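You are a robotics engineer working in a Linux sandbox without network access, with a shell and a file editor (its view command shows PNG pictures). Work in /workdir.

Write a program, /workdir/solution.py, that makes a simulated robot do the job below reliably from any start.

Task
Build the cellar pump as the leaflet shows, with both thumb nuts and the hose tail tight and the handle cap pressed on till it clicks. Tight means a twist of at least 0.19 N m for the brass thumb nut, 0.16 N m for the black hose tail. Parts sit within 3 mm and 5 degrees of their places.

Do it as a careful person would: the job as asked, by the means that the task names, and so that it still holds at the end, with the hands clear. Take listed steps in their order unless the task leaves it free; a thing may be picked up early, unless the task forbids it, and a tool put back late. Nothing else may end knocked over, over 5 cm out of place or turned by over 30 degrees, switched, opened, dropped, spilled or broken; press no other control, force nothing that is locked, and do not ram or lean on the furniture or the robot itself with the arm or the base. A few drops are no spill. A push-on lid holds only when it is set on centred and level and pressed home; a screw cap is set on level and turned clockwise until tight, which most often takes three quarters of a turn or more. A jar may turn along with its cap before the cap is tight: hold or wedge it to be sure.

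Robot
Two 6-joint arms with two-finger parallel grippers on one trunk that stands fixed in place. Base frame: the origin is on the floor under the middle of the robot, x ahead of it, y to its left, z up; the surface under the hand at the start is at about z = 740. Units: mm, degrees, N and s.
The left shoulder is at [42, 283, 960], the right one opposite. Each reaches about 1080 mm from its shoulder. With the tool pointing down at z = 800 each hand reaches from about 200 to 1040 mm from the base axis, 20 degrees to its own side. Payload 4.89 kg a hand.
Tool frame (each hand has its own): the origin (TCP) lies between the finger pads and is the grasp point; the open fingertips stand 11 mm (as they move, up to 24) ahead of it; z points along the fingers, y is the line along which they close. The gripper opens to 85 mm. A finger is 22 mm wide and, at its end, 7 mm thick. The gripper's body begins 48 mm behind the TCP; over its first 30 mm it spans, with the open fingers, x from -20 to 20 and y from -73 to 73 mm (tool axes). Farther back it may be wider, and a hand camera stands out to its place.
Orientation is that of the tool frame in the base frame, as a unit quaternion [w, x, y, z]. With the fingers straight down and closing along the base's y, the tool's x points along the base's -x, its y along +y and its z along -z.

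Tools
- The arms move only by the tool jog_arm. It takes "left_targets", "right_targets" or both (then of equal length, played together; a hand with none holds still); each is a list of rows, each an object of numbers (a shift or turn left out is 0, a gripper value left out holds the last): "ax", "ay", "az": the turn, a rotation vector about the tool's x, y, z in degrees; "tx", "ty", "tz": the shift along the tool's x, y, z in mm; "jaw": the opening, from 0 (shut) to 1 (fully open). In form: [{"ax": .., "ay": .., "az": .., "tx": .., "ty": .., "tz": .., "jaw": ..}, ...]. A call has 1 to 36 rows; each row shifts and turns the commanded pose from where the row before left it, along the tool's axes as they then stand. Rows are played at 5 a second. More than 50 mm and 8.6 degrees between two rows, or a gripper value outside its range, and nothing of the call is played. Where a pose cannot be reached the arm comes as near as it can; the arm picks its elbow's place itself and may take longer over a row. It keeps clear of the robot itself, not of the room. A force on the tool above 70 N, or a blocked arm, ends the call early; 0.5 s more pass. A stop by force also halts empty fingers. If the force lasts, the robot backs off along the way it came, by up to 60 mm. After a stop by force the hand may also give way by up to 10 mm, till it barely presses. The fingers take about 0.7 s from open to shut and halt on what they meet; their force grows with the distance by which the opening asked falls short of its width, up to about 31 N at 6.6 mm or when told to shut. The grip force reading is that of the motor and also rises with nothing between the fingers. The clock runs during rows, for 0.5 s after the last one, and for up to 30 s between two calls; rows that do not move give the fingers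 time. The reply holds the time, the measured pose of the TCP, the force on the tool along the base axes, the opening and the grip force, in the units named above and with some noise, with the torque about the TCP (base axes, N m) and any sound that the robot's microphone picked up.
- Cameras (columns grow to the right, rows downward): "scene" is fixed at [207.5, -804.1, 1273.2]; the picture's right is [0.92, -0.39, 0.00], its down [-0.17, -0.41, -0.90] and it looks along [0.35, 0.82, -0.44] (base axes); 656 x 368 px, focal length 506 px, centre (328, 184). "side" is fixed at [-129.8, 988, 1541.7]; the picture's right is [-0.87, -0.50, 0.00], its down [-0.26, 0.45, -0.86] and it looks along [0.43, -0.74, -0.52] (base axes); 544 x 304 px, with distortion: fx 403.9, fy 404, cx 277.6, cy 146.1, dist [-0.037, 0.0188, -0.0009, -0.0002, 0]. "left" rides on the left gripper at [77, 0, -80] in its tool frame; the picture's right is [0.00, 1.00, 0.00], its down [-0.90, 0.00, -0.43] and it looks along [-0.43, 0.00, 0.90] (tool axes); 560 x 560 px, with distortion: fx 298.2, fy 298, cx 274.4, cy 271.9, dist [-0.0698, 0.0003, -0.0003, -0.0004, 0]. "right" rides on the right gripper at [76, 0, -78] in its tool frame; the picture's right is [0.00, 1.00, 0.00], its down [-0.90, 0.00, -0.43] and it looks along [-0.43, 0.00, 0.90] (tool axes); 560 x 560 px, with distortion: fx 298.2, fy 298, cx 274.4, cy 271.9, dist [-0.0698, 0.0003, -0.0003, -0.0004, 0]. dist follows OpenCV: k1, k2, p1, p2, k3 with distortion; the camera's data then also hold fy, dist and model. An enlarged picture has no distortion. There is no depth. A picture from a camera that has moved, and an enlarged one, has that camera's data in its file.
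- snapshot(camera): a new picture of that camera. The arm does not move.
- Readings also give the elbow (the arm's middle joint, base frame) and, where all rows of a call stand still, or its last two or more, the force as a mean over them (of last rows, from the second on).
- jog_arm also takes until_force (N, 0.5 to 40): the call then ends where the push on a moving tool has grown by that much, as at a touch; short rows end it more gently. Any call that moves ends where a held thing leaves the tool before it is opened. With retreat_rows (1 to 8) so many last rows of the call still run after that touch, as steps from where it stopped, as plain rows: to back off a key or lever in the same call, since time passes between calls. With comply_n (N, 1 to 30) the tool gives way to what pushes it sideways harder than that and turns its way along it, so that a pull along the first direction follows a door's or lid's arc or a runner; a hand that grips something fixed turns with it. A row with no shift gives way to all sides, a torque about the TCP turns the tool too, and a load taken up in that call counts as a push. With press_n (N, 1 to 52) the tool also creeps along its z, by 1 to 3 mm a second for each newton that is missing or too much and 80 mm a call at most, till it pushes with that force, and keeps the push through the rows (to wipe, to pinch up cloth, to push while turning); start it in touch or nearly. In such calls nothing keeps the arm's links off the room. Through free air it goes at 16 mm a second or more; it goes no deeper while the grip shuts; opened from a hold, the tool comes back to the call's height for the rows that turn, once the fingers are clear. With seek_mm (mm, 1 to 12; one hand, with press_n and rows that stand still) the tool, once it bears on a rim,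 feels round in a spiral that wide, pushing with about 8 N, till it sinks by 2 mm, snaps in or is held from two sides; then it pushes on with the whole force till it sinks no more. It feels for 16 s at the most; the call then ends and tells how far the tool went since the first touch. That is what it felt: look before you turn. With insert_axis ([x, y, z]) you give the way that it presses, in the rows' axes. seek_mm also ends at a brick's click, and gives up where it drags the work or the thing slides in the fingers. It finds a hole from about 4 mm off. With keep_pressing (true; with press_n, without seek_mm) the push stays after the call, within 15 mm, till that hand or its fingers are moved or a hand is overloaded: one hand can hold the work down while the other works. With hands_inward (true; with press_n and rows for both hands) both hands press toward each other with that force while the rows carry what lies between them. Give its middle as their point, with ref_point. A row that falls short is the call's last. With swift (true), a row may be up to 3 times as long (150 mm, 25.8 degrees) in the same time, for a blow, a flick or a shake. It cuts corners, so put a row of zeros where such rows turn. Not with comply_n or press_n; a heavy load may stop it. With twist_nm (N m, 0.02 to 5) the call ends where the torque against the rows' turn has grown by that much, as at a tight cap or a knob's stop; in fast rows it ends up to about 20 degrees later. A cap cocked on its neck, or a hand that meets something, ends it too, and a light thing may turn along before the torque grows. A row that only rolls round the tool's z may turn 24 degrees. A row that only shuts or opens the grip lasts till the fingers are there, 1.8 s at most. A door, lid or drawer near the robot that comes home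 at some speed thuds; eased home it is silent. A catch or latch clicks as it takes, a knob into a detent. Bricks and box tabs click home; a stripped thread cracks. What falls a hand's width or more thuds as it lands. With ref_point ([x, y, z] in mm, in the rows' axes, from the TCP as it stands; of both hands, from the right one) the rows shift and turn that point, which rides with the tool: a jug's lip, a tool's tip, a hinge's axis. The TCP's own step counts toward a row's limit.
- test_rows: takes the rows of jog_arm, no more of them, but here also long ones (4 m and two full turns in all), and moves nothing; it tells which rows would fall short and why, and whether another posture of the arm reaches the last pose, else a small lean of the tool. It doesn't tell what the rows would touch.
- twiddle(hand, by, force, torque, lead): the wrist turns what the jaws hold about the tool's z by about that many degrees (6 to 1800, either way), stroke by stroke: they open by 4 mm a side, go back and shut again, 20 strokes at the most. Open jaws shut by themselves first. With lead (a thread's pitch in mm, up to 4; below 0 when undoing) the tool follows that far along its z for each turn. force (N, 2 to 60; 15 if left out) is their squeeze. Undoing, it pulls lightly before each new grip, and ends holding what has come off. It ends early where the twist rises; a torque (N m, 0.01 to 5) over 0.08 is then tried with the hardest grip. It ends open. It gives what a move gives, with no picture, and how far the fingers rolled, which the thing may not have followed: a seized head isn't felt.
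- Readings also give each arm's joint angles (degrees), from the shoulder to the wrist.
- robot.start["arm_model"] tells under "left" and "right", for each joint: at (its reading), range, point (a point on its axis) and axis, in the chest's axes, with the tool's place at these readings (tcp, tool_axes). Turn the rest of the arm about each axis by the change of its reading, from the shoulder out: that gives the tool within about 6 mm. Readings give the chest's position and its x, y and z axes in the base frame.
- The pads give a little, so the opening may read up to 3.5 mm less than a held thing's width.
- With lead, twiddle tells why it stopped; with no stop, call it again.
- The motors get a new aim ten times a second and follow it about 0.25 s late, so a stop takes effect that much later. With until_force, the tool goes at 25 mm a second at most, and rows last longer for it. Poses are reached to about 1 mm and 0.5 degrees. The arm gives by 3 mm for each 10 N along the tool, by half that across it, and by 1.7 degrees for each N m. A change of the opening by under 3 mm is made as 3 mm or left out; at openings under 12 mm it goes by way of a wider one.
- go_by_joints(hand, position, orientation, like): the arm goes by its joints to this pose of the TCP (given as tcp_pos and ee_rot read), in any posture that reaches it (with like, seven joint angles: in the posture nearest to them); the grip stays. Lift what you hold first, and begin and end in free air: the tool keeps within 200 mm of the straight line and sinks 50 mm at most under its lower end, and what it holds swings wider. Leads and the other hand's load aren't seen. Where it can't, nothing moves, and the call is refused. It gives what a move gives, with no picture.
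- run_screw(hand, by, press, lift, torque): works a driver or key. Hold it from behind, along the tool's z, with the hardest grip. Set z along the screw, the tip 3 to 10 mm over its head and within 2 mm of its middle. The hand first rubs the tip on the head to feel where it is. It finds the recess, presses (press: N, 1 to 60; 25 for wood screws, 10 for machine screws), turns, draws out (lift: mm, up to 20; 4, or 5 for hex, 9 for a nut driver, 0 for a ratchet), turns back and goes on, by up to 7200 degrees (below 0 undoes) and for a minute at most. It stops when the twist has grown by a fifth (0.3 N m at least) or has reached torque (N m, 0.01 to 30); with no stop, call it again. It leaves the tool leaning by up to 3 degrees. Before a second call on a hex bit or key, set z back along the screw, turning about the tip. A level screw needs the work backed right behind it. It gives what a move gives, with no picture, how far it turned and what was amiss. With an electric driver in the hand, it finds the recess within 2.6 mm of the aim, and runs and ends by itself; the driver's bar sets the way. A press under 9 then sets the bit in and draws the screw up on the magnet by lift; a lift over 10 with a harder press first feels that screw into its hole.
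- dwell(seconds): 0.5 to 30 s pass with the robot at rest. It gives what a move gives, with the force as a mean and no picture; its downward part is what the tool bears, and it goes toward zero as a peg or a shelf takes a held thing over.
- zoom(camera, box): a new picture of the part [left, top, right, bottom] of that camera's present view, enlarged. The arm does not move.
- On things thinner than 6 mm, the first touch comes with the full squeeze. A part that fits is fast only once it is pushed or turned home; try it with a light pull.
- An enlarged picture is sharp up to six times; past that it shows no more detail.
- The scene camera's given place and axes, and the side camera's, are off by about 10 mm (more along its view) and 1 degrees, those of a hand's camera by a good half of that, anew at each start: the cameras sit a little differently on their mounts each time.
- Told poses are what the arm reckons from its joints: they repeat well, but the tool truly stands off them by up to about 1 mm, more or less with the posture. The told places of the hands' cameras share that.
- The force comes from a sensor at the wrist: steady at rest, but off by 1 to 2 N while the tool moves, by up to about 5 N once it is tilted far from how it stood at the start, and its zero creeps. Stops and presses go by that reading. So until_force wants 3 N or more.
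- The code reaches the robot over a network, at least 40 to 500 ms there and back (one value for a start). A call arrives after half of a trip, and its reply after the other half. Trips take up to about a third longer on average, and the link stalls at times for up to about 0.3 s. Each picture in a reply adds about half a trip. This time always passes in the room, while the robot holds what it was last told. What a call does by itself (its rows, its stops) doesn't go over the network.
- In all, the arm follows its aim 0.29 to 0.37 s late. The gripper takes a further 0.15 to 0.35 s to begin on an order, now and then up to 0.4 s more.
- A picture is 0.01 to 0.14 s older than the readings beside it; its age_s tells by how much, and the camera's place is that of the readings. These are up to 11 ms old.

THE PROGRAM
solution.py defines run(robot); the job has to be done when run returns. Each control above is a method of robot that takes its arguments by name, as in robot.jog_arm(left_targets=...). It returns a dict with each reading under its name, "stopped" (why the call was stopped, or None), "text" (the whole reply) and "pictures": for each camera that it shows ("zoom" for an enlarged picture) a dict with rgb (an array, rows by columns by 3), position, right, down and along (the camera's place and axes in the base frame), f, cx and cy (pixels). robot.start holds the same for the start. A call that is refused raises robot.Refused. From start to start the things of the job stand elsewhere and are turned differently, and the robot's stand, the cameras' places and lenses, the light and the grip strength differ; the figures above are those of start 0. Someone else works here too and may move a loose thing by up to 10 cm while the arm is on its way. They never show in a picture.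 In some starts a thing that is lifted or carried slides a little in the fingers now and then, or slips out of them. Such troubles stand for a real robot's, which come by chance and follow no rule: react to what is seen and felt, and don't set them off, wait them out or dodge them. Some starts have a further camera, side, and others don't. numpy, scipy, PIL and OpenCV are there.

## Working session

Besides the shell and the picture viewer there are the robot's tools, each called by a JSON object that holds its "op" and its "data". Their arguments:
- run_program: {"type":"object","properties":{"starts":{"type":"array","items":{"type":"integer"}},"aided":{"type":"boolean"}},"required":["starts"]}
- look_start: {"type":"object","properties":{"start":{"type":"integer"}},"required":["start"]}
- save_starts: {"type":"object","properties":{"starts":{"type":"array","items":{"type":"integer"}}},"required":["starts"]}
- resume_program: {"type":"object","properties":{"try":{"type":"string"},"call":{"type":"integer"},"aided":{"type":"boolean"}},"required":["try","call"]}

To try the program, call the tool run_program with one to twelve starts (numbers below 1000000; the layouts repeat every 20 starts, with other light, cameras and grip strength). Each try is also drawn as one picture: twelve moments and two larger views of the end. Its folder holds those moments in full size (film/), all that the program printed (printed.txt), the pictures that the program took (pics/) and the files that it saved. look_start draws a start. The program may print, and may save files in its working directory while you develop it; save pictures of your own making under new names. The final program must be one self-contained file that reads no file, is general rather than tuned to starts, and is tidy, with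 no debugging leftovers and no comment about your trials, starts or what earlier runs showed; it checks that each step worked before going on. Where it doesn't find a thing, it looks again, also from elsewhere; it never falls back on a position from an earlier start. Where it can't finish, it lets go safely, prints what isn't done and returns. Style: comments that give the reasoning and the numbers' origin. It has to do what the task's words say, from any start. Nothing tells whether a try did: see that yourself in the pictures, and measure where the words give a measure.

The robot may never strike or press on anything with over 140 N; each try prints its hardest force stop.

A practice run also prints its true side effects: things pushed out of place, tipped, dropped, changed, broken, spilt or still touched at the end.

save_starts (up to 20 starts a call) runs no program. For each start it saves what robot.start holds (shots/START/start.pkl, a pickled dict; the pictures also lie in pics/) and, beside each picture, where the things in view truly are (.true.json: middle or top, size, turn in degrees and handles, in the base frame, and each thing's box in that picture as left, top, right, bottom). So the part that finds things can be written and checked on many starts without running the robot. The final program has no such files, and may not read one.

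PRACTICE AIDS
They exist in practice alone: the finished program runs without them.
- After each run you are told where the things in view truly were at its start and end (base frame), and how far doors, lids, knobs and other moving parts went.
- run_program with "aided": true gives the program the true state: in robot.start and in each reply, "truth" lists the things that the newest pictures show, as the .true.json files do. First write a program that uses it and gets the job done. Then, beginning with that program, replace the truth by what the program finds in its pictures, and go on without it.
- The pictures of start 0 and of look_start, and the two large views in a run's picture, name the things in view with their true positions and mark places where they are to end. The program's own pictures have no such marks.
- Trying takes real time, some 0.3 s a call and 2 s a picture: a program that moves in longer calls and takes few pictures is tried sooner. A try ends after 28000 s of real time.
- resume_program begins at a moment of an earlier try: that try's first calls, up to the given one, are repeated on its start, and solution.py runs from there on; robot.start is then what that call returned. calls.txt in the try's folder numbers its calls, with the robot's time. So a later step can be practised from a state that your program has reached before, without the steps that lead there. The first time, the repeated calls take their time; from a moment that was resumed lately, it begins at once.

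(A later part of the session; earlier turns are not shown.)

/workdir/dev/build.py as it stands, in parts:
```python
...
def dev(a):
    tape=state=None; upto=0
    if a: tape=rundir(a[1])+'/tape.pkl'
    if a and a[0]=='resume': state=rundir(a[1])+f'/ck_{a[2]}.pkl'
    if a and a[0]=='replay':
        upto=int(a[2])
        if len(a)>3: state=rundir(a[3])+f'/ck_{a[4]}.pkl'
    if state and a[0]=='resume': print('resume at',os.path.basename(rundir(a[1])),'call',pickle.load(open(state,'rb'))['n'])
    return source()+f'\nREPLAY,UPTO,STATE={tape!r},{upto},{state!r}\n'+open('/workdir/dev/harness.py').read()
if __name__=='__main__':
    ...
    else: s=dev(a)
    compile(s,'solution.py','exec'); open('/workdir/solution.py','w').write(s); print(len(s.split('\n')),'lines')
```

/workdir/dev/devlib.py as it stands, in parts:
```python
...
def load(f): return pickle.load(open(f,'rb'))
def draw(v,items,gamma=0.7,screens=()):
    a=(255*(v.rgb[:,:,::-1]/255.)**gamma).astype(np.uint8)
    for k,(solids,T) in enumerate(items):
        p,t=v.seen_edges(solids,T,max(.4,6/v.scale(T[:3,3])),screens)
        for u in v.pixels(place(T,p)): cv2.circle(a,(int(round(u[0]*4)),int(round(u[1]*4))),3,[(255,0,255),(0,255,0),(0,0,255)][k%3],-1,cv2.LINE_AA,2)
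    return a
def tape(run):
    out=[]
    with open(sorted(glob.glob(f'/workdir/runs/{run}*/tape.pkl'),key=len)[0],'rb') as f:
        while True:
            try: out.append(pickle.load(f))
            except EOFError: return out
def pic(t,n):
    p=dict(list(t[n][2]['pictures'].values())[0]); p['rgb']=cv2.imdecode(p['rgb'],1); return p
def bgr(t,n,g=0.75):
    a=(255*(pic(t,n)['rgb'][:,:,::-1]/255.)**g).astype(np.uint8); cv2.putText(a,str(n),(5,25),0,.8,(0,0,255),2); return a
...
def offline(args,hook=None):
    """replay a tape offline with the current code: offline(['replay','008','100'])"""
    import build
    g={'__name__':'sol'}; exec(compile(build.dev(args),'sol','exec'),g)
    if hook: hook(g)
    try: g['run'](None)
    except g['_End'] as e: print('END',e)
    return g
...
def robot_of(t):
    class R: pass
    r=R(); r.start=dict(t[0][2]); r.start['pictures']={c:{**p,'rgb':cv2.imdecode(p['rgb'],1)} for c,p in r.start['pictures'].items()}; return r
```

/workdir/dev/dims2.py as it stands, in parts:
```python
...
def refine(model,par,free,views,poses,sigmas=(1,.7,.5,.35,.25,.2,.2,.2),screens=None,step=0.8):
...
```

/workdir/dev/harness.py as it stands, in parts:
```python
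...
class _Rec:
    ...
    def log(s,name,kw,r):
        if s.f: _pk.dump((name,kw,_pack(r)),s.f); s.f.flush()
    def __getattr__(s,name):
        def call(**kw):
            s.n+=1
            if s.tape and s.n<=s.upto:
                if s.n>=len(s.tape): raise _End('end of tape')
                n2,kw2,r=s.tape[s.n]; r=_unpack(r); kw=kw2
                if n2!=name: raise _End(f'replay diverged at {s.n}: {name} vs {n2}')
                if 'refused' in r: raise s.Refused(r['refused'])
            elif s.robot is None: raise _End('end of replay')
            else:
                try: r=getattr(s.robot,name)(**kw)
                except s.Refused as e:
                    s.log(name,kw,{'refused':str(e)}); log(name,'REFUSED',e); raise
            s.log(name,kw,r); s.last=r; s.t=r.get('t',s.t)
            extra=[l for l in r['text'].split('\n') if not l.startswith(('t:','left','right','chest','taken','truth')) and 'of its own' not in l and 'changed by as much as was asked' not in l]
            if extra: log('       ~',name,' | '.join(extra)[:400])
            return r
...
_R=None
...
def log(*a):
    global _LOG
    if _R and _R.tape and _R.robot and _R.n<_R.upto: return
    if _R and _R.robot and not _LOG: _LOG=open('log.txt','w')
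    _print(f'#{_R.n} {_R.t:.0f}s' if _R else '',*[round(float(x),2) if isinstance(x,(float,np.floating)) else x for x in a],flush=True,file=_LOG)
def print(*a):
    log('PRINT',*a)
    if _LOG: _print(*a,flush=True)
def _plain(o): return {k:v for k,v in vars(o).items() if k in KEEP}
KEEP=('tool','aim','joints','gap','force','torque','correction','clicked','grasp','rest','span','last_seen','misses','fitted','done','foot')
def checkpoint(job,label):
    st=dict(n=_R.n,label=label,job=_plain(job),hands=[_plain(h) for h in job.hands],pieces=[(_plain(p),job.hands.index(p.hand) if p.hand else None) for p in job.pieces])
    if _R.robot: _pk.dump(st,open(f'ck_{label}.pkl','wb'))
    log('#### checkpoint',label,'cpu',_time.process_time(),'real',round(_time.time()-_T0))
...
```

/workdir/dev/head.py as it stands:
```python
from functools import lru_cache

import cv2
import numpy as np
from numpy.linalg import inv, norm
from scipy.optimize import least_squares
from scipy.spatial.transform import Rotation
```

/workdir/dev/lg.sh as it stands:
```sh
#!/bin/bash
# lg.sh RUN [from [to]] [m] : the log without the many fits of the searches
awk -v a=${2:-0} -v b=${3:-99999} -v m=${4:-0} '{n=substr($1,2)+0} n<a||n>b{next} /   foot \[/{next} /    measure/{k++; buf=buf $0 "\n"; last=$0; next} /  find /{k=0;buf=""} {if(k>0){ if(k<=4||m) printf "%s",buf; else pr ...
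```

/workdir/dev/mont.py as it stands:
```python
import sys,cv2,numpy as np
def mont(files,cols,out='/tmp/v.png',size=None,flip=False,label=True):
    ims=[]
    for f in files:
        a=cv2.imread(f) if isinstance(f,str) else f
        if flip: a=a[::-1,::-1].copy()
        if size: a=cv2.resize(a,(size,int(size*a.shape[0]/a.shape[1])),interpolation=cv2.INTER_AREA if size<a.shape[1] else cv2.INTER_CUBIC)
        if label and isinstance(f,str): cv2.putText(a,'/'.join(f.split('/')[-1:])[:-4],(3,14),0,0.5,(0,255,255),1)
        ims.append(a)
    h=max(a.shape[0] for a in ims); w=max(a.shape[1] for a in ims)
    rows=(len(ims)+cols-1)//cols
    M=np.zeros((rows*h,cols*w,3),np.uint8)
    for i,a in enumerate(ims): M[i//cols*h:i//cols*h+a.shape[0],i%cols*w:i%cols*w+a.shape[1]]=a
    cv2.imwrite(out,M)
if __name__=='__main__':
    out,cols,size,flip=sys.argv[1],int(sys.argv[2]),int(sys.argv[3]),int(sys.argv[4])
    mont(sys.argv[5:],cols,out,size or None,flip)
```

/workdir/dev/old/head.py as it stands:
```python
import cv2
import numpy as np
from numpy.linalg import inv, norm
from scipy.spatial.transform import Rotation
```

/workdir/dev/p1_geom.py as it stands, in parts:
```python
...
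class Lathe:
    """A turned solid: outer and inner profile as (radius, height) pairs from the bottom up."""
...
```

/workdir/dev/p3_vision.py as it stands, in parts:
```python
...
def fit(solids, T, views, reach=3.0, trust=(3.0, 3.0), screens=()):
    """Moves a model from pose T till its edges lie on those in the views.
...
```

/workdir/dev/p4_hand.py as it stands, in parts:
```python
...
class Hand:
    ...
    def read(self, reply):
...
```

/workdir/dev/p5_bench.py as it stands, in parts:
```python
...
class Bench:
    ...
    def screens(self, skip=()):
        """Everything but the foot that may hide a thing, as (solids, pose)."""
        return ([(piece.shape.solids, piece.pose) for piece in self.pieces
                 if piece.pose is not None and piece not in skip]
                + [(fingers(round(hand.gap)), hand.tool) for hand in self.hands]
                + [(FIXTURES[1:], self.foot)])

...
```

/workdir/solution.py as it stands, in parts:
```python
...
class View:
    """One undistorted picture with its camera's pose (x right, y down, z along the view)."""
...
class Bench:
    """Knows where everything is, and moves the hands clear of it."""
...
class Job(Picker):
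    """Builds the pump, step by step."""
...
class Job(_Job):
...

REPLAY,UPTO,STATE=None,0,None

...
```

```bash
cd /workdir/dev; ./lg.sh 016_start3 18 | grep -v calibrate | cut -c1-170 | head -230
```

```text
#18 26s correction [-2.97 -3.54 5.83 -0.12 0.18 -0.32] foot [660.1 4.88 753.06] [ -0.03 -0.04 -89.91] cost 14.16
#21 37s touch [660.2 5. 810.3] [ 0.2 -0.6 1.2]
#21 37s correction [-3.01 -3.96 6.64 -0.12 0.18 -0.32] foot [660.13 4.92 752.09] [ -0.03 -0.04 -89.91] cost 15.74
#35 59s correction [-2.3 2.86 -2.29 0.14 -0.22 0.39] foot [659.77 5.15 752.15] [ -0.02 0.04 -90.11] cost 14.25
#38 70s touch [659.7 4.7 809.6] [-0.3 -0.5 1.4]
#38 70s correction [-2.27 2.54 -1.65 0.14 -0.22 0.39] foot [659.8 5.12 751.39] [ -0.02 0.04 -90.11] cost 15.21
#44 75s find casing 0.71 [-353.83 68.57 20.16]
#44 75s find motor 0.52 [368.67 79.8 42.55]
#44 75s find handle cap 0.61 [114.82 134.67 20.74]
#44 75s find impeller 0.62 [203.75 145.7 21.4 ]
#44 75s find hose tail 0.51 [ 139.94 -162.97 6.43]
#44 75s find sealing ring 0.79 [-157.21 135.78 4.84]
#44 75s find strainer ring 0.71 [-182.89 -102.69 10.2 ]
#44 75s find thumb nut 0.89 [-222.54 31.64 7.76]
#44 75s find thumb nut 0.75 [-132.75 70.89 7.52]
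#44 75s find valve poppet 0.49 [ 259.18 -104.56 27.35]
#44 75s grip left [729.04 358.82 772.19 -0.02 0.1 -47.04] merit 11.61 of 12
#47 111s find casing 0.78 [-353.82 68.43 21.16]
#49 118s measure casing [-353.91 68.61 -0.73] [-0.12 0.03] 91.03 [0.67]
#49 118s measure casing [-353.89 68.51 -0.71] [-0.04 0.01] 91.08 [0.75 0.65]
#50 121s closed 72.2 [-1.2 -0.2 1.8]
#52 126s survey left [ 0.11 -0.05 0.33] [-0.23 0.32 0.07] 0.51
#52 126s measure casing [-0.41 -1.13 91.28] [ 0.52 -0.47] -0.01 [0.65]
#52 126s off [ 1.13 -0.41 -61.28] 0.7 grasp [-0.07 0.41 23.5 ] [ 0. 0. -1.]
#55 136s lowered True [-0.1 0.16 -1.32] -1.32 [-0.7 -0.2 0.7] [-0.06 -0.15 0.02]
#57 138s survey left [ 0.47 -0.85 -0.86] [-0.38 -0.15 0.02] 0.56
#57 138s measure casing [-0.05 1.08 30.84] [4.16 0.14] -0.03 [0.76]
#59 143s survey left [ 0.4 -0.89 -0.87] [-0.39 -0.14 0.01] 0.56
#60 143s survey right [ 0.06 -0.32 0.36] [ 0.24 -0.1 0.23] 0.46
#60 143s measure casing [ 0.06 0.86 30.39] [3.74 0.12] -0.06 [0.73 0.72]
#60 143s TRUTH {'name': 'yellow pump casing', 'centre': [636.0, 5.0, 803.0], 'yaw': -90.0, 'tilt': 4, 'foot_top_z': [777.0, 829.0]}
#60 143s #### checkpoint 0 cpu 46.47 real 229
#60 143s grip left [795.85 161.8 775.45 0.8 -0.09 -0.11] merit 5.25 of 56
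#63 151s find sealing ring 0.88 [-149.89 132.85 11.47]
#63 151s grip left [792.95 154.76 782.09 -0. 0.05 -0.11] merit 16.71 of 144
#65 153s find sealing ring 0.89 [-150.15 132.77 11.65]
#67 159s measure sealing ring [-150.16 133.13 7.87] [-0.14 -0.07] 0.0 [0.9]
#67 159s measure sealing ring [-150.15 132.79 8.24] [-0.39 -0.05] -0.01 [0.66 0.84]
#68 161s closed 42.2 [-0.1 -0.4 2.4]
#70 166s survey left [-0.11 -0.18 -0.66] [-0.09 -0.1 0.06] 0.67
#70 166s measure sealing ring [ 0.07 -1.1 96.04] [-1.46 0.16] 89.85 [0.76]
#70 166s off [ -0.91 -0.09 -47.04] 1.47 grasp [ 1.39 -0.02 21.83] [-0.02 0. -1. ]
#72 172s lowered True [1.64 0.5 8.71] 7.71 [-0.1 3.9 2.6] [ 0.16 -0.13 0. ]
#73 173s lowered True [1.04 1. 9.71] 8.71 [-0.2 1.1 2.6] [ 0.13 -0.02 0. ]
#75 174s survey left [ 0.26 0.24 -1.68] [-0.55 0.2 0.11] 0.4
#75 174s measure sealing ring [ 1.13 -4.69 61.64] [-15.42 0.47] 90.09 [0.35] (+37)
#78 183s survey left [ 0.41 -0.2 -1.62] [-0.65 0.15 0.09] 0.44
#79 183s survey right [ 0.47 -1.31 0.3 ] [-1.4 -0.12 0.08] 0.43
#79 183s measure sealing ring [ 1.59 -23.88 90.87] [-17.1 -3.13] 92.1 [0.37 0.02] (+37)
#79 183s off [ 21.88 1.39 -41.87] 17.38 grasp [22.87 -1.94 21.47] [-0.33 0.04 -0.94]
#81 192s survey left [ 0.17 0.66 -1.55] [-0.34 0.19 0.15] 0.45
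#82 192s survey right [ 0.49 -1.42 0.22] [-1.52 -0.17 0.17] 0.44
#82 192s measure sealing ring [ 3.97 -22.89 87.28] [-23.34 5.17] 92.01 [0.25 0.06] (+37)
#82 192s PRINT With the sealing ring: the sealing ring is not seen in the fingers.
#87 209s survey left [ 0.8 -0.57 -0.83] [-1.5 0.07 0.2 ] 0.49
#88 209s survey right [ 0.03 0.03 -0.43] [-1.47 -0.23 0.1 ] 0.45
#88 209s measure sealing ring [ -1.7 -14.76 98.78] [28.44 10.74] 42.74 [0.02 0.13] (+37)
#88 209s PRINT With the sealing ring: the sealing ring is not seen in the fingers.
#98 235s find sealing ring 0.83 [ 1.81 -0.89 52.1 ]
#98 235s grip right [658.07 3.57 826.71 -0.65 -2.05 29.89] merit -1.92 of 48
#101 244s find sealing ring 0.93 [ 2.03 -0.21 52.93]
#103 249s measure sealing ring [ 1.92 0.05 49.14] [ 1.95 -0.05] -0.01 [0.94]
#103 249s measure sealing ring [ 2.08 -0.19 49.34] [ 1.71 -0.2 ] -0.0 [0.84 0.89]
#105 252s closed 42.2 [-1. -1.3 7.3]
#107 256s survey right [0.29 0.37 0.21] [ 0.1 -0.11 0.27] 0.7
#107 256s measure sealing ring [ 0.99 -0.41 49.03] [3.55 0.07] 120.45 [0.9]
#107 256s TRUTH {'name': 'blue sealing ring', 'centre': [659.0, 4.0, 806.0], 'yaw': -90.0, 'tilt': 4, 'foot_top_z': [800.0, 812.0]}
#107 256s #### checkpoint 1 cpu 76.1 real 397
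#107 256s grip right [ 738.85 -367.67 823.63 7.61 -0.09 0.92] merit 16.22 of 72
#109 260s find motor 0.63 [369.4 80.39 41.75]
#111 265s measure motor [363.33 80.35 -1.96] [-0.04 7.74] 16.07 [0.69]
#111 265s measure motor [363.37 80.38 -1.97] [-0.03 7.75] 16.08 [0.6 0.68]
#112 268s closed 55.5 [ 0.6 -0.6 0.3]
#114 274s survey right [ 0.36 -0.07 0.37] [-0.12 -0.07 0.16] 0.67
#114 274s measure motor [ 0.25 -0.09 94.61] [0.15 0.45] -0.37 [0.68]
#114 274s off [ 0.09 0.25 -37.61] 0.6 grasp [-0.14 0.09 74.32] [-0. -0. -1.]
#119 283s lowered True [ 0. 0.11 -0.59] -0.59 [-0.3 -0.2 -2. ] [ 0.03 -0.05 -0.02]
#121 286s survey right [0.14 0.48 0.56] [-1.14 -0.05 0.16] 0.42
#121 286s measure motor [ 0.28 -1.46 56.45] [1.15 0.03] 0.1 [0.67]
#121 286s TRUTH {'name': 'pump motor', 'centre': [660.0, 5.0, 853.0], 'yaw': -90.0, 'tilt': 0, 'foot_top_z': [809.0, 897.0]}
#121 286s #### checkpoint 2 cpu 79.39 real 448
#121 286s grip left [686.96 228.42 783.8 -1.86 -11.26 -0.11] merit 9.75 of 72
#124 292s find thumb nut 0.31 [-222.63 25.33 15.26]
#124 292s PRINT With the thumb nut: the thumb nut is not where it was.
#130 298s find thumb nut 0.63 [-222.46 31.34 8.01]
#130 298s grip left [687.18 228.48 782.11 -2.41 -10.92 -15.11] merit 10.05 of 72
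#133 309s find thumb nut 0.68 [-222.67 31.47 6.29]
#133 309s grip left [691.76 227.81 780.82 -0.2 0.14 -0.13] merit 12.35 of 72
#135 312s find thumb nut 0.64 [-222.99 30.6 6.73]
#137 318s measure thumb nut [-222.84 30.46 -0.91] [-0.51 -0.26] -0.04 [0.63]
#137 318s measure thumb nut [-222.89 30.34 -0.79] [-0.46 -0.23] -0.08 [0.63 0.62]
#138 320s closed 25.9 [-1.2 0. 0.7]
#140 325s survey left [-0.06 -0.26 2.81] [-1.17 -0.73 0.17] 0.41
#140 325s measure thumb nut [-64.53 -1.03 89.29] [1.32 1.04] -89.8 [0.67]
#140 325s off [ 1.03 1.47 -26.29] 1.68 grasp [-0.04 -0.24 31.93] [ 0. -0. -1.]
#142 329s lowered True [-0.72 -1.02 9.94] 4.04 [-0.9 -0.9 0.2] [0.01 0.02 0. ]
#143 330s lowered True [-0.62 -0.22 7.14] 1.24 [-2.7 -0.4 -0.6] [-0.02 -0.11 0.02]
#144 330s survey left [-0.39 -0.17 -0.17] [-1.23 -0.04 -0.33] 0.45
#144 330s measure thumb nut [-65.54 -1.05 74.61] [0.85 0.04] -89.24 [0.69]
#146 343s spun [660.5 71.4 855.7] [-3.5 1.7 0.4] -0.01 25.5
#147 350s spun [660.9 71.1 854.9] [-0.2 0.4 0. ] -0.01 25.2
#148 358s spun [660.5 71.2 853.6] [-0.7 0.2 0.5] 0.01 25.5
#149 358s measure thumb nut [-67.56 -1.71 57.13] [-5.05 1.71] 94.82 [0.34] (+36)
#149 358s run down 12 sunk 6.97 left -1.07
#151 365s survey left [-0.46 0.01 0.11] [-1.18 -0.07 -0.09] 0.46
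#151 365s measure thumb nut [-65.54 -1.2 67.11] [1.25 0.26] 51.65 [0.74]
#153 368s survey left [-0.39 -0.06 -0.02] [-1.22 -0.03 -0.14] 0.46
#154 368s survey right [-1.1 0.64 0.49] [-1.55 -0.2 -0.16] 0.42
#154 368s measure thumb nut [-65.98 -1.44 67.9 ] [ 0.88 -0.02] 51.81 [0.72 0.53]
#154 368s TRUTH {'name': 'brass thumb nut', 'centre': [660.0, 72.0, 828.0], 'yaw': 168.0, 'tilt': 0, 'foot_top_z': [820.0, 836.0]}
#154 368s TRUTH {'name': 'brass thumb nut', 'centre': [732.0, 138.0, 760.0], 'yaw': 172.0, 'tilt': 0, 'foot_top_z': [752.0, 768.0]}
#154 368s PRINT With the thumb nut: the thumb nut is not on its seat.
#161 378s find thumb nut 0.77 [-65.23 0.24 72.24]
#161 378s grip left [660.28 70.49 844.78 -0.4 0.3 -90.11] merit 14.17 of 6
#164 391s find thumb nut 0.74 [-66.39 0.28 75.34]
#166 395s measure thumb nut [-66.46 0.2 67.26] [-0.11 0.38] -0.04 [0.72]
#166 395s measure thumb nut [-66.4 0.25 67.21] [0.04 0.34] -0.07 [0.74 0.71]
#167 398s closed 25.5 [-1.1 -0.1 0.8]
#168 398s survey left [-0.56 -0.16 -0.22] [-1.18 -0.03 -0.37] 0.47
#168 398s measure thumb nut [-65.68 -1.38 67.38] [1.4 0.27] 0.39 [0.71]
#170 410s spun [660.5 71.5 847.1] [-0.6 0.2 0.8] 0.0 25.5
#171 418s spun [660.4 71.4 846.2] [ 0. 0.4 -0.2] 0.0 25.5
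#172 425s spun [660.4 71.5 845.1] [-0.4 0.5 0.3] 0.01 25.5
#173 425s measure thumb nut [-65.96 0.81 65.7 ] [0.11 0.11] 90.12 [0.67]
#173 425s run down 12 sunk 1.44 left 2.95
#174 433s spun [660.5 71.4 845.5] [-0.3 0.2 0.1] 0.0 25.9
#175 440s spun [660.4 71.5 845. ] [-0.2 -0.1 0.5] -0.01 25.5
#176 448s spun [660.5 71.5 843.7] [-0.6 0.4 0. ] 0.01 25.2
#177 448s measure thumb nut [-66.14 1.03 65.08] [ 0.15 -0.03] 90.12 [0.67]
#177 448s run down 12 sunk 0.62 left 2.32
#178 456s spun [660.4 71.4 845.3] [0.1 0. 0.5] 0.0 25.9
#179 463s spun [660.3 71.3 844.2] [0.7 0.6 0.3] 0.0 25.2
#180 466s spun [660.4 71.2 844.2] [0.7 0.2 0.4] 0.0 25.2
#181 466s measure thumb nut [-66.39 0.28 64.97] [0.01 0.22] 90.11 [0.65]
#181 466s run down 9 sunk 0.11 left 2.21
#182 473s spun [660.1 71.6 845. ] [1.2 2. 0.5] -0.01 25.9
#183 481s spun [659.9 71.3 844.4] [-0.4 -0.1 0. ] 0.03 25.5
#184 483s spun [660. 71.4 843.2] [-0.9 0. 0.5] -0.01 25.2
#185 483s measure thumb nut [-66.06 0.47 64.23] [0.05 0.02] 90.11 [0.63]
#185 483s run down 9 sunk 0.74 left 1.47
#186 491s spun [660.1 71.4 844.3] [-0.4 0.2 0.1] 0.02 25.5
#187 494s spun [660.1 71.4 843.8] [0.2 0.3 0.3] 0.0 25.9
#188 494s measure thumb nut [-66.32 0.37 63.94] [0.07 0.3 ] 90.11 [0.68]
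#188 494s run down 5 sunk 0.28 left 1.19
#190 498s survey left [-0.68 0.06 -0.2 ] [-1.2 0.03 -0.04] 0.48
#190 498s measure thumb nut [-66. -1.47 64.82] [0.62 0.27] 52.01 [0.63]
#190 498s TRUTH {'name': 'brass thumb nut', 'centre': [660.0, 72.0, 825.0], 'yaw': -109.0, 'tilt': 0, 'foot_top_z': [817.0, 833.0]}
#190 498s TRUTH {'name': 'brass thumb nut', 'centre': [732.0, 138.0, 760.0], 'yaw': 172.0, 'tilt': 0, 'foot_top_z': [752.0, 768.0]}
#190 498s #### checkpoint 3 cpu 104.69 real 1059
#190 498s grip left [731.91 137.87 782.03 -0.34 2.38 -0.11] merit 13.3 of 84
#192 501s find thumb nut 0.59 [-132.96 72.1 5.99]
#194 506s measure thumb nut [-133.12 72.07 -1.33] [-0.19 -0.35] 0.02 [0.64]
#194 506s measure thumb nut [-133.04 71.79 -1.08] [-0.44 -0.31] 0.17 [0.54 0.62]
#196 509s closed 25.5 [-0.6 -0.2 0.3]
#198 515s survey left [-0. -0.25 2.67] [-0.97 0.35 -0.07] 0.4
#198 515s measure thumb nut [65.69 -0.51 88.85] [ 0.96 -0.53] 90.1 [0.61]
#198 515s off [ 0.51 -0.31 -25.85] 1.1 grasp [ 0.15 -0.07 32. ] [-0.01 0. -1. ]
#200 520s lowered True [-0.51 0.65 9.26] 3.36 [-1.2 0.7 0.5] [ 0.07 -0.05 0.01]
#201 521s lowered True [-0.51 0.55 8.76] 2.86 [-0.6 -0.1 -1.4] [ 0.02 -0.1 0. ]
#203 523s survey left [-0.6 -0.41 0.25] [-1.03 -0.02 -0.06] 0.4
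#203 523s measure thumb nut [65.42 -1.3 67.31] [ 0.42 -0.02] 90.08 [0.65]
#204 523s survey left [-0.56 -0.34 0.34] [-1.02 -0. -0.06] 0.4
#204 523s measure thumb nut [65.37 -1.29 67.21] [ 0.36 -0.18] 90.09 [0.63]
#206 536s spun [659.2 -60. 847.5] [-1.1 -0.5 0.2] 0.0 25.9
#207 543s spun [659.1 -59.8 847.1] [-1.8 -0.4 0.5] 0.01 25.9
#208 551s spun [658.4 -59.7 845.8] [-1.8 -0.9 0.5] -0.01 25.2
#209 551s measure thumb nut [65. -1.5 66.56] [-0.02 -0.04] 90.11 [0.64]
#209 551s run down 12 sunk 1.01 left 4.89
#210 558s spun [658.3 -59.7 846.5] [-0.7 0.2 -0.1] -0.02 25.2
#211 566s spun [658.5 -60. 845.8] [-1.5 -0.6 -0.1] -0.01 25.5
#212 573s spun [658.4 -60. 844.7] [-0.7 -0.1 0.3] 0.02 25.5
#213 573s measure thumb nut [65. -1.77 65.7 ] [-0.07 0.14] 90.12 [0.65]
#213 573s run down 12 sunk 0.86 left 4.03
#214 581s spun [658.5 -60.3 845.5] [-0.4 0.2 1.1] 0.01 25.5
#215 588s spun [658.6 -60.5 845. ] [-0.8 0.1 0.4] 0.02 25.9
#216 596s spun [658.8 -60.5 844. ] [-1. 0.3 0.6] 0.04 25.2
#217 596s measure thumb nut [65.17 -1.78 64.77] [-0.15 -0.14] 90.1 [0.64]
#217 596s run down 12 sunk 0.93 left 3.1
#218 604s spun [658.8 -60.5 844.5] [-0.6 0.7 0.3] 0.02 25.5
#219 611s spun [658.8 -60.3 844. ] [-0.6 -0.2 0.4] 0.0 25.2
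#220 618s spun [658.7 -60.3 843.5] [-0.9 0. 0.2] 0.0 25.2
#221 618s measure thumb nut [65.3 -1.88 64.05] [-0. -0.11] 90.1 [0.66]
#221 618s run down 12 sunk 0.72 left 2.38
#222 626s spun [658.6 -60.2 844.3] [-1.4 -0.2 0.3] 0.01 25.9
#223 634s spun [658.2 -60. 842.7] [-1. -0.7 -0.3] 0.0 25.2
#224 638s spun [658.2 -60. 842.9] [1.4 0.1 0.1] 0.03 25.9
#225 638s measure thumb nut [65.23 -1.7 63.74] [-0.08 -0.22] 90.1 [0.67]
#225 638s run down 10 sunk 0.31 left 2.07
#226 646s spun [658.6 -60.2 843.7] [-1. -0.2 0. ] 0.01 25.2
#227 653s spun [658. -59.9 842.9] [0.6 1.8 0.2] -0.01 25.5
#228 653s measure thumb nut [65.44 -1.93 63.26] [-0.24 -0.36] 90.12 [0.65]
#228 653s run down 8 sunk 0.48 left 1.59
#230 659s stroke 0.27 held 0.0 done 76.85 now 0.02 [ 1.6 2.1 -0.5] 25.5 False
#232 668s stroke 0.27 held 0.02 done 77.31 now 0.01 [-1.1 -0.1 3.1] 25.5 False
#234 677s stroke 0.27 held 0.01 done 76.95 now 0.0 [-1. -0.7 0. ] 25.9 False
#236 685s stroke 0.27 held 0.01 done 76.95 now 0.02 [-1. -0.3 -0.1] 25.2 False
#238 694s stroke 0.27 held 0.03 done 77.21 now 0.02 [-0.5 0. -0.4] 25.9 False
#240 703s stroke 0.27 held -0.02 done 77.06 now 0.01 [1.8 0.8 0. ] 25.2 False
#242 712s stroke 0.27 held 0.02 done 76.95 now 0.03 [-0.7 -0.1 2.8] 25.9 False
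#244 720s stroke 0.27 held 0.01 done 76.95 now 0.03 [-0.9 -0.4 0.1] 25.5 False
#246 729s stroke 0.24 held 0.04 done 76.95 now 0.03 [0.8 2. 0.5] 25.5 False
#248 738s stroke 0.24 held 0.02 done 77.31 now 0.04 [1.1 1.7 0.2] 25.9 False
#250 746s stroke 0.24 held 0.01 done 76.95 now 0.02 [0.8 2.8 0.2] 25.2 False
#252 755s stroke 0.21 held 0.04 done 77.21 now 0.05 [-0.4 0.1 0.1] 25.9 False
#254 763s stroke 0.21 held 0.0 done 77.06 now 0.04 [-0.7 -0.3 -0.3] 25.2 False
#256 772s stroke 0.21 held 0.03 done 76.95 now 0.07 [ 1.9 -2.7 -0.1] 25.9 False
#258 781s ~ jog_arm stopped in row 9 (left hand): the torque grew by the amount asked; the commanded pose is now the measured one
#258 781s stroke 0.21 held 0.01 done 49.51 now -0.12 [-0.7 -0.1 -0.1] 25.2 True
#260 787s ~ jog_arm stopped in row 3 (left hand): the torque grew by the amount asked; the commanded pose is now the measured one
#260 787s stroke 0.21 held 0.04 done 6.39 now -0.07 [-1. 0.1 -0.3] 25.5 True
#262 790s survey left [-0.06 -0.16 -0.01] [-1.05 0.1 -1.43] 0.41
#262 790s measure thumb nut [65.63 -0.76 61.08] [ 1.22 -0.38] 51.7 [0.66]
#262 790s TRUTH {'name': 'brass thumb nut', 'centre': [660.0, 71.0, 825.0], 'yaw': -110.0, 'tilt': 0, 'foot_top_z': [817.0, 834.0]}
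#262 790s TRUTH {'name': 'brass thumb nut', 'centre': [658.0, -61.0, 822.0], 'yaw': -97.0, 'tilt': 0, 'foot_top_z': [814.0, 830.0]}
#262 790s #### checkpoint 4 cpu 108.82 real 2145
#262 790s grip left [658.14 70.98 845.36 0.27 -0.62 -83.13] merit 14.28 of 12
#264 796s find thumb nut 0.52 [-67.34 -0.37 79.29]
#264 796s grip left [657.75 84.25 848.14 -33.92 -5.21 -53.33] merit 11.66 of 144
#266 800s find thumb nut 0.68 [-65.95 0.15 73.28]
#266 800s grip left [660.11 70.92 845.82 0.41 0.11 -83.34] merit 14.3 of 12
#268 804s find thumb nut 0.53 [-67.38 -0.36 79.02]
#268 804s grip left [658.67 84.21 848. -33.62 -2.57 -8.32] merit 12.16 of 144
#270 808s find thumb nut 0.43 [-63.73 2.91 72.56]
#270 808s PRINT With the thumb nut: no grip on the thumb nut was found.
#276 815s find thumb nut 0.79 [-61.31 1.78 62.44]
#279 828s find thumb nut 0.73 [-66.22 0.51 71.88]
#279 828s grip left [659.6 71.15 844.4 0.5 -2.25 -90.05] merit 14.0 of 6
#281 832s find thumb nut 0.67 [-66.08 0.23 72.99]
#283 836s measure thumb nut [-66.29 0. 65.01] [-0.48 0.81] -0.16 [0.65]
#283 836s measure thumb nut [-66.07 0.07 64.81] [-0.62 0.59] 0.04 [0.64 0.64]
```

```bash
cd /workdir/dev; sed -n 145,149p ../runs/016_start3/calls.txt | cut -c1-200; sed -n 229,236p ../runs/016_start3/calls.txt | cut -c1-200; ./lg.sh 016_start3 283 | cut -c1-170; cat > /tmp/a.py <<'E'
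exec(open('/workdir/dev/devlib.py').read())
t=tape('016_start3')
mont([bgr(t,n) for n in (70,75,78,79,87,88,124,140,144,149,264,266)],4,size=450)
E
python3 /tmp/a.py
```

```text
145 335.4 s jog_arm
146 342.9 s jog_arm
147 350.3 s jog_arm
148 357.8 s jog_arm
149 357.9 s zoom
229 655.7 s jog_arm
230 659.1 s jog_arm
231 664.3 s jog_arm
232 667.7 s jog_arm
233 673.1 s jog_arm
234 676.6 s jog_arm
235 681.8 s jog_arm
236 685.2 s jog_arm
#283 836s measure thumb nut [-66.29 0. 65.01] [-0.48 0.81] -0.16 [0.65]
#283 836s measure thumb nut [-66.07 0.07 64.81] [-0.62 0.59] 0.04 [0.64 0.64]
#285 840s closed 25.5 [ 1. -0.1 -0.2]
#286 840s survey left [-0.18 -0.39 1.21] [-0.95 0.05 -0.17] 0.34
#286 840s measure thumb nut [-65.81 -0.74 63.24] [1.13 0.22] 0.26 [0.69]
#288 849s stroke 0.27 held 0.02 done 76.95 now 0.06 [-1. -0.5 0.2] 25.2 False
#290 858s ~ jog_arm stopped in row 10 (left hand): the torque grew by the amount asked; the commanded pose is now the measured one
#290 858s stroke 0.27 held 0.02 done 54.49 now -0.2 [-1.4 -0.4 0.5] 25.2 True
#292 864s ~ jog_arm stopped in row 3 (left hand): the torque grew by the amount asked; the commanded pose is now the measured one
#292 864s stroke 0.27 held 0.04 done 4.75 now -0.2 [-0.7 0. 0.1] 25.2 True
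#294 868s survey left [-0.43 -0.4 1.41] [-1.12 -0.07 0.18] 0.39
#294 868s measure thumb nut [-65.81 -0.66 63.47] [1.18 0.64] 0.69 [0.64]
#294 868s TRUTH {'name': 'brass thumb nut', 'centre': [660.0, 71.0, 825.0], 'yaw': 140.0, 'tilt': 0, 'foot_top_z': [817.0, 833.0]}
#294 868s TRUTH {'name': 'brass thumb nut', 'centre': [659.0, -61.0, 822.0], 'yaw': -95.0, 'tilt': 0, 'foot_top_z': [814.0, 830.0]}
#294 868s #### checkpoint 3 cpu 125.7 real 2318
#294 868s PRINT The pump is built.
#295 871s PRINT sim 871 cpu 125 calls 295
```

View /tmp/v.png

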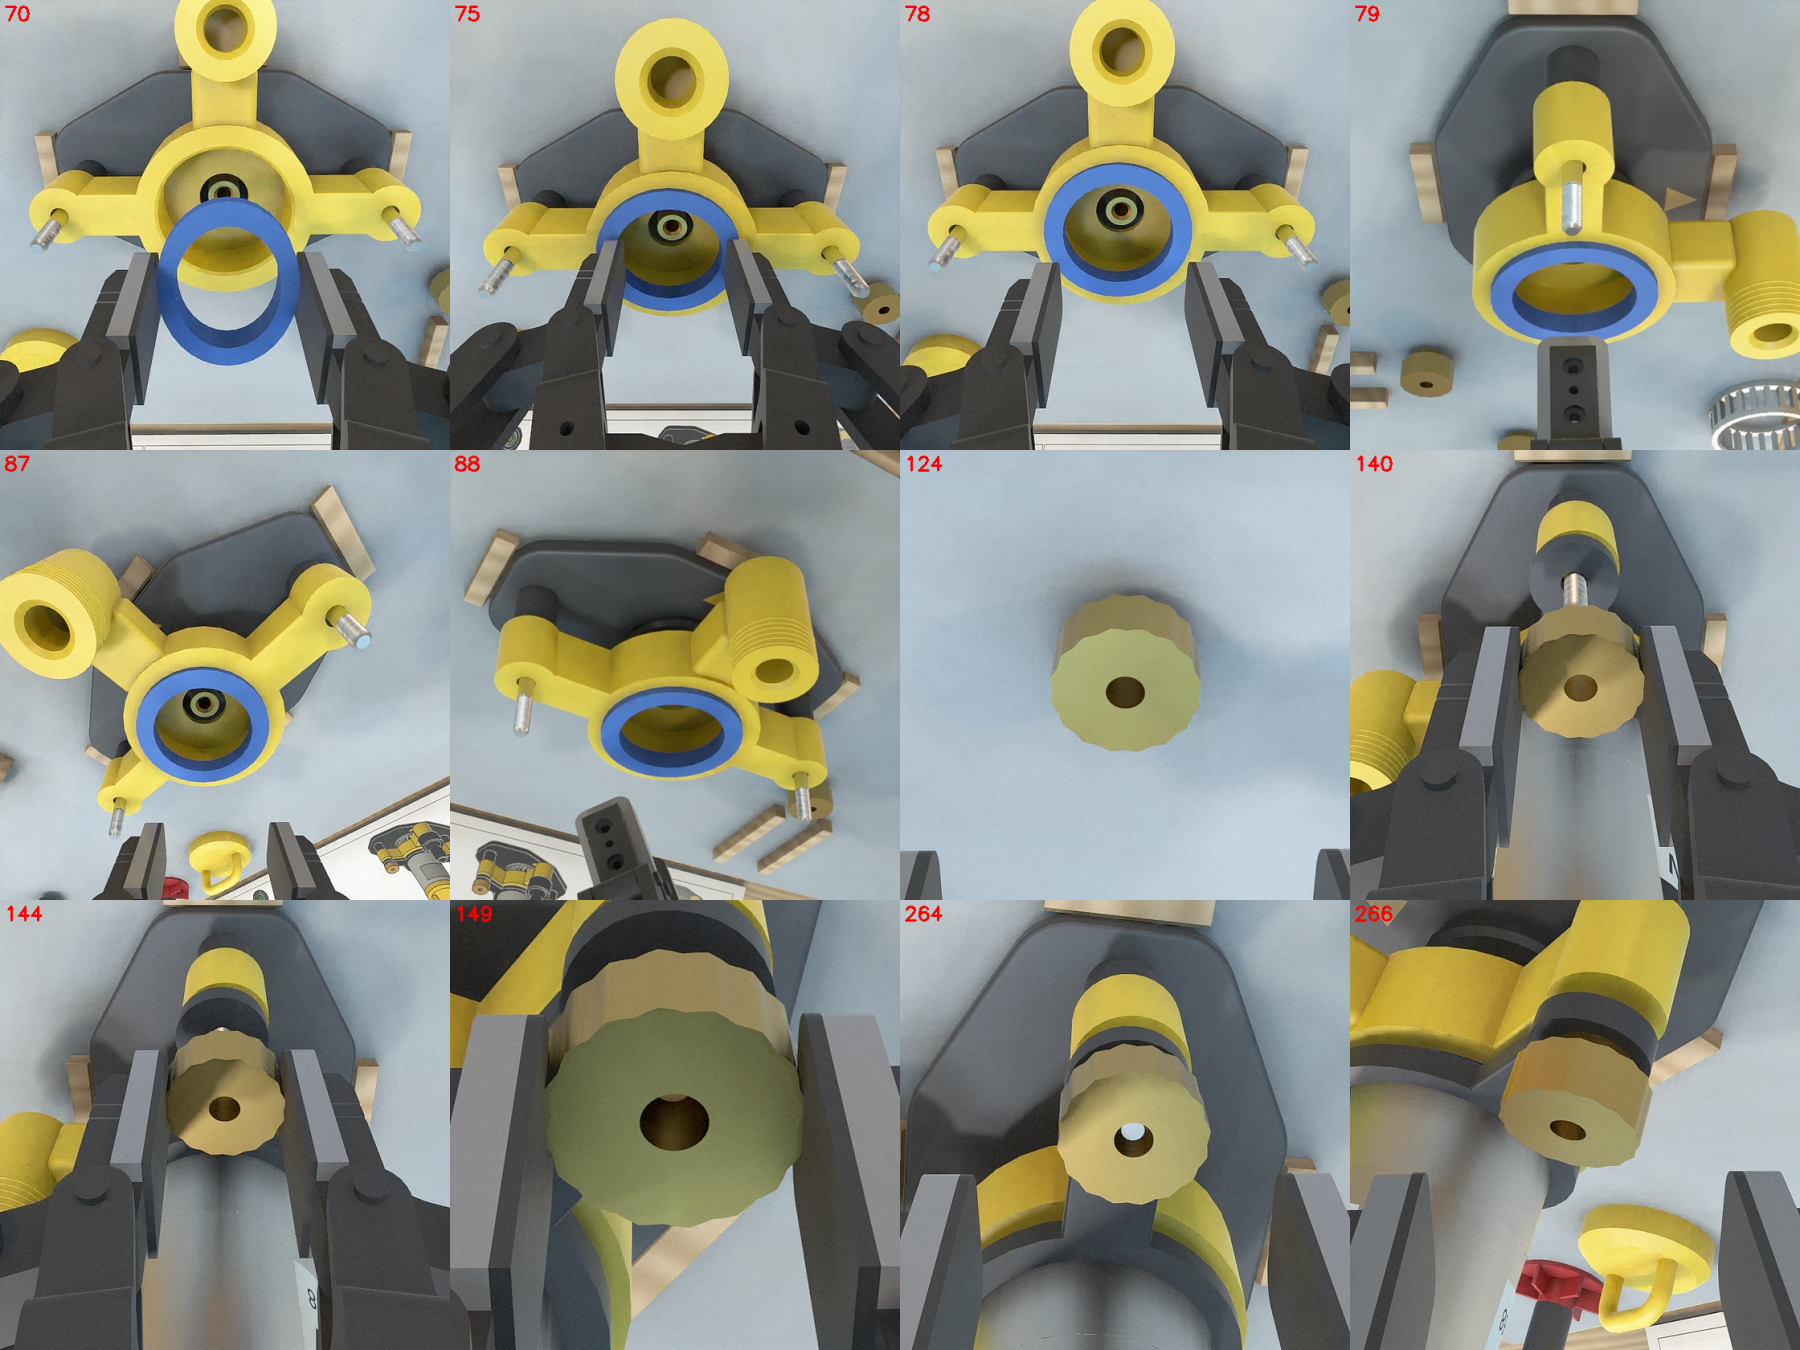

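```bash
cd /workdir/dev
python3 - <<'E'
s=open('harness.py').read()
s=s.replace("def checkpoint(job,label):\n    st=dict(n=_R.n,label=label,job=_plain(job),hands=[_plain(h) for h in job.hands],pieces=[(_plain(p),job.hands.index(p.hand) if p.hand else None) for p in job.pieces])\n",
"def _state(job,label=None): return dict(n=_R.n,label=label,job=_plain(job),hands=[_plain(h) for h in job.hands],pieces=[(_plain(p),job.hands.index(p.hand) if p.hand else None) for p in job.pieces])\n_JOB=None; _init=Bench.__init__\ndef _init2(s,robot):\n    global _JOB; _init(s,robot); _JOB=s\nBench.__init__=_init2\ndef checkpoint(job,label):\n    st=_state(job,label)\n")
s=s.replace("            s.log(name,kw,r); s.last=r; s.t","            if name=='zoom' and s.f and _JOB:\n                with open('states.pkl','ab') as f: _pk.dump(_state(_JOB),f)\n            s.log(name,kw,r); s.last=r; s.t")
open('harness.py','w').write(s)
s=open('devlib.py').read()
s+='''def states(run):
    out={}
    with open(sorted(glob.glob(f'/workdir/runs/{run}*/states.pkl'),key=len)[0],'rb') as f:
        while True:
            try: s=pickle.load(f); out[s['n']]=s
            except EOFError: return out
class Case:
    """a run's tape with the job's state at each picture"""
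    def __init__(s,run): s.t=tape(run); s.st=states(run); s.job=Job(robot_of(s.t))
    def at(s,n):
        import copy
        st=copy.deepcopy(s.st[n]); job=s.job; vars(job).update(st['job'])
        for p,(d,k) in zip(job.pieces,st['pieces']): vars(p).update(d); p.hand=None if k is None else job.hands[k]
        for h,d in zip(job.hands,st['hands']): vars(h).update(d)
        hand=job.hands[s.t[n][1]['camera']=='left']
        return job,hand,View(pic(s.t,n),hand.correction)
'''
open('devlib.py','w').write(s)
E
cat > /tmp/a.py <<'E'
import sys,pickle,os
run=sys.argv[1]; d=f'/workdir/runs/{run}'
src=open(d+'/solution.py').read().replace("REPLAY,UPTO,STATE=None,0,None",f"REPLAY,UPTO,STATE={d+'/tape.pkl'!r},9999,None")
g={'__name__':'sol'}; exec(compile(src,'sol','exec'),g)
g['_print']=lambda *a,**k:None
B=g['Bench']; i0=B.__init__; J=[]
def i1(s,r): i0(s,r); J.append(s)
B.__init__=i1
f=open(d+'/states.pkl','wb'); p0=g['Hand'].picture
def p1(s,frame):
    v=p0(s,frame); job=J[0]; P=g['_plain']
    pickle.dump(dict(n=g['_R'].n,job=P(job),hands=[P(h) for h in job.hands],pieces=[(P(p),job.hands.index(p.hand) if p.hand else None) for p in job.pieces]),f); return v
g['Hand'].picture=p1
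try: g['run'](None)
except g['_End'] as e: print(e)
f.close(); print(run,g['_R'].n)
E
(python3 /tmp/a.py 016_start0; python3 /tmp/a.py 016_start10) & (python3 /tmp/a.py 016_start19; python3 /tmp/a.py 016_start3); wait; cat dims2.py
```

```text
016_start0 83
016_start19 130
016_start10 135
016_start3 295
# dev only: fit a part's dimensions to several views, each with its own pose
exec(open('/workdir/dev/devlib.py').read())
def refine(model,par,free,views,poses,sigmas=(1,.7,.5,.35,.25,.2,.2,.2),screens=None,step=0.8):
    par=dict(par); poses=list(poses); nf=len(free); nv=len(views)
    for sg in sigmas:
        sol=model(**par); alt=[[model(**{**par,k:par[k]+e}) for e in (1e-3,-1e-3)] for k in free]
        N=np.zeros((nf+6*nv,)*2); g=np.zeros(nf+6*nv); sup=[]
        for i,(v,T) in enumerate(zip(views,poses)):
            eye=place(inv(T),v.eye); p,t=edges(sol,eye,step)
            keep=v.shows(place(T,p))&~hidden(sol,p,eye)
            for o,at in v.screens: 
                l=inv(at)@T; keep&=~hidden(o,place(l,p),place(l,eye))
            P=place(T,p[keep]); sc=v.scale(P.mean(0)); off,w,sl=v.match(P,t[keep]@T[:3,:3].T,max(sg*sc,.9))
            J=np.zeros((len(P),nf+6*nv)); piv=P.mean(0)
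            for j,pair in enumerate(alt):
                for s,e in zip(pair,(1e-3,-1e-3)):
                    p2,_=edges(s,eye,step)
                    if len(p2)==len(p): J[:,j]=((((p2-p)[keep]/e)@T[:3,:3].T)*sl).sum(1); break
            J[:,nf+6*i:nf+6*i+6]=np.c_[sl,np.radians(np.cross(P-piv,sl))]
            W=w*step/5/((0.05+0.3*sg)*sc+.3)**2
            N+=J.T@(J*W[:,None]); g+=J.T@(W*off); sup.append((piv,w.mean()))
        N+=np.eye(len(g))*0.3; d=np.linalg.solve(N,g)
        for j,k in enumerate(free): par[k]+=d[j]
        for i in range(nv):
            m=d[nf+6*i:nf+6*i+6]; poses[i]=shift(*m[:3])@about(sup[i][0],turn(*m[3:]))@poses[i]
    sd=np.sqrt(np.diag(np.linalg.inv(N)))
    print(' '.join(f'{k}={par[k]:.2f}({sd[j]:.2f})' for j,k in enumerate(free))); print(' support',np.array([s for _,s in sup]),'z',np.array([T[2,3] for T in poses]))
    return par,poses
def closeups(name,C=None):
    cal=load('/workdir/dev/cal7.pkl'); return [View(load(f)) for f in sorted(glob.glob(f'/workdir/runs/006_start4/{name}_[0-9].pkl'))]
```

```bash
cd /workdir/dev; cat > /tmp/a.py <<'E'
exec(open('/workdir/dev/dims2.py').read())
def log(*a): pass
def model(r0,c0,z1,R,z2,c1,r1,H,c2,c3):
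    return [Lathe([(r0-c0,0),(r0,c0),(r0,z1),(R-c3,z1),(R,z1+c3),(R,z2-c1),(R-c1,z2),(r1,z2),(r1,H-c2),(r1-c2,H)])]
par=dict(r0=5.95,c0=1.0,z1=12,R=10.5,z2=15.5,c1=0.5,r1=5,H=29,c2=1.2,c3=0.4)
views=[];poses=[]
for run,ns in (('016_start10',(67,69,73,86,88,92,95,97)),('016_start19',(79,81))):
    c=Case(run)
    for n in ns:
        job,hand,v=c.at(n); p=job.pieces[8]; v.screens=job.screens([p])
        T,s=fit(model(**par),p.pose,[v],2.0,(3,3),v.screens); print(n,s,(T-p.pose)[:3,3])
        views.append(v); poses.append(T)
par,poses=refine(model,par,['r0','c0','z1','z2','c1','r1','H','c2','c3'],views,poses,sigmas=(.4,.3,.25,.2,.15,.15,.15),step=0.5)
mont([draw(v,[(model(**par),T)],screens=v.screens) for v,T in zip(views,poses)][:8],4,size=480)
E
python3 /tmp/a.py
```

```text
67 [0.3914958629336498] [ 0.09 -0.04  1.69]
69 [0.47229920390915525] [-0.12 -0.46  2.53]
73 [0.5879861780035734] [ 0.17  0.26 -0.54]
86 [0.41538535792522835] [ 0.29 -0.62 -0.83]
88 [0.43100893830574766] [-0.18 -0.28  1.94]
92 [0.5410984513226944] [ 0.47 -0.85  0.99]
95 [0.7128900108399903] [-0.34 -1.63  0.01]
97 [0.6541240997702978] [-0.39 -1.86 -0.35]
79 [0.5096998677214624] [-0.2   0.39 -0.03]
81 [0.6089273704262282] [ 0.05 -0.28 -0.1 ]
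r0=5.95(0.04) c0=1.33(0.17) z1=12.01(0.15) z2=15.60(0.15) c1=0.61(0.02) r1=4.99(0.02) H=29.20(0.16) c2=1.23(0.03) c3=0.01(0.03)
 support [0.47 0.57 0.7  0.52 0.53 0.68 0.75 0.7  0.5  0.67] z [747.87 749.03 925.36 759.01 760.3  937.06 937.08 936.67 738.35 738.17]
```

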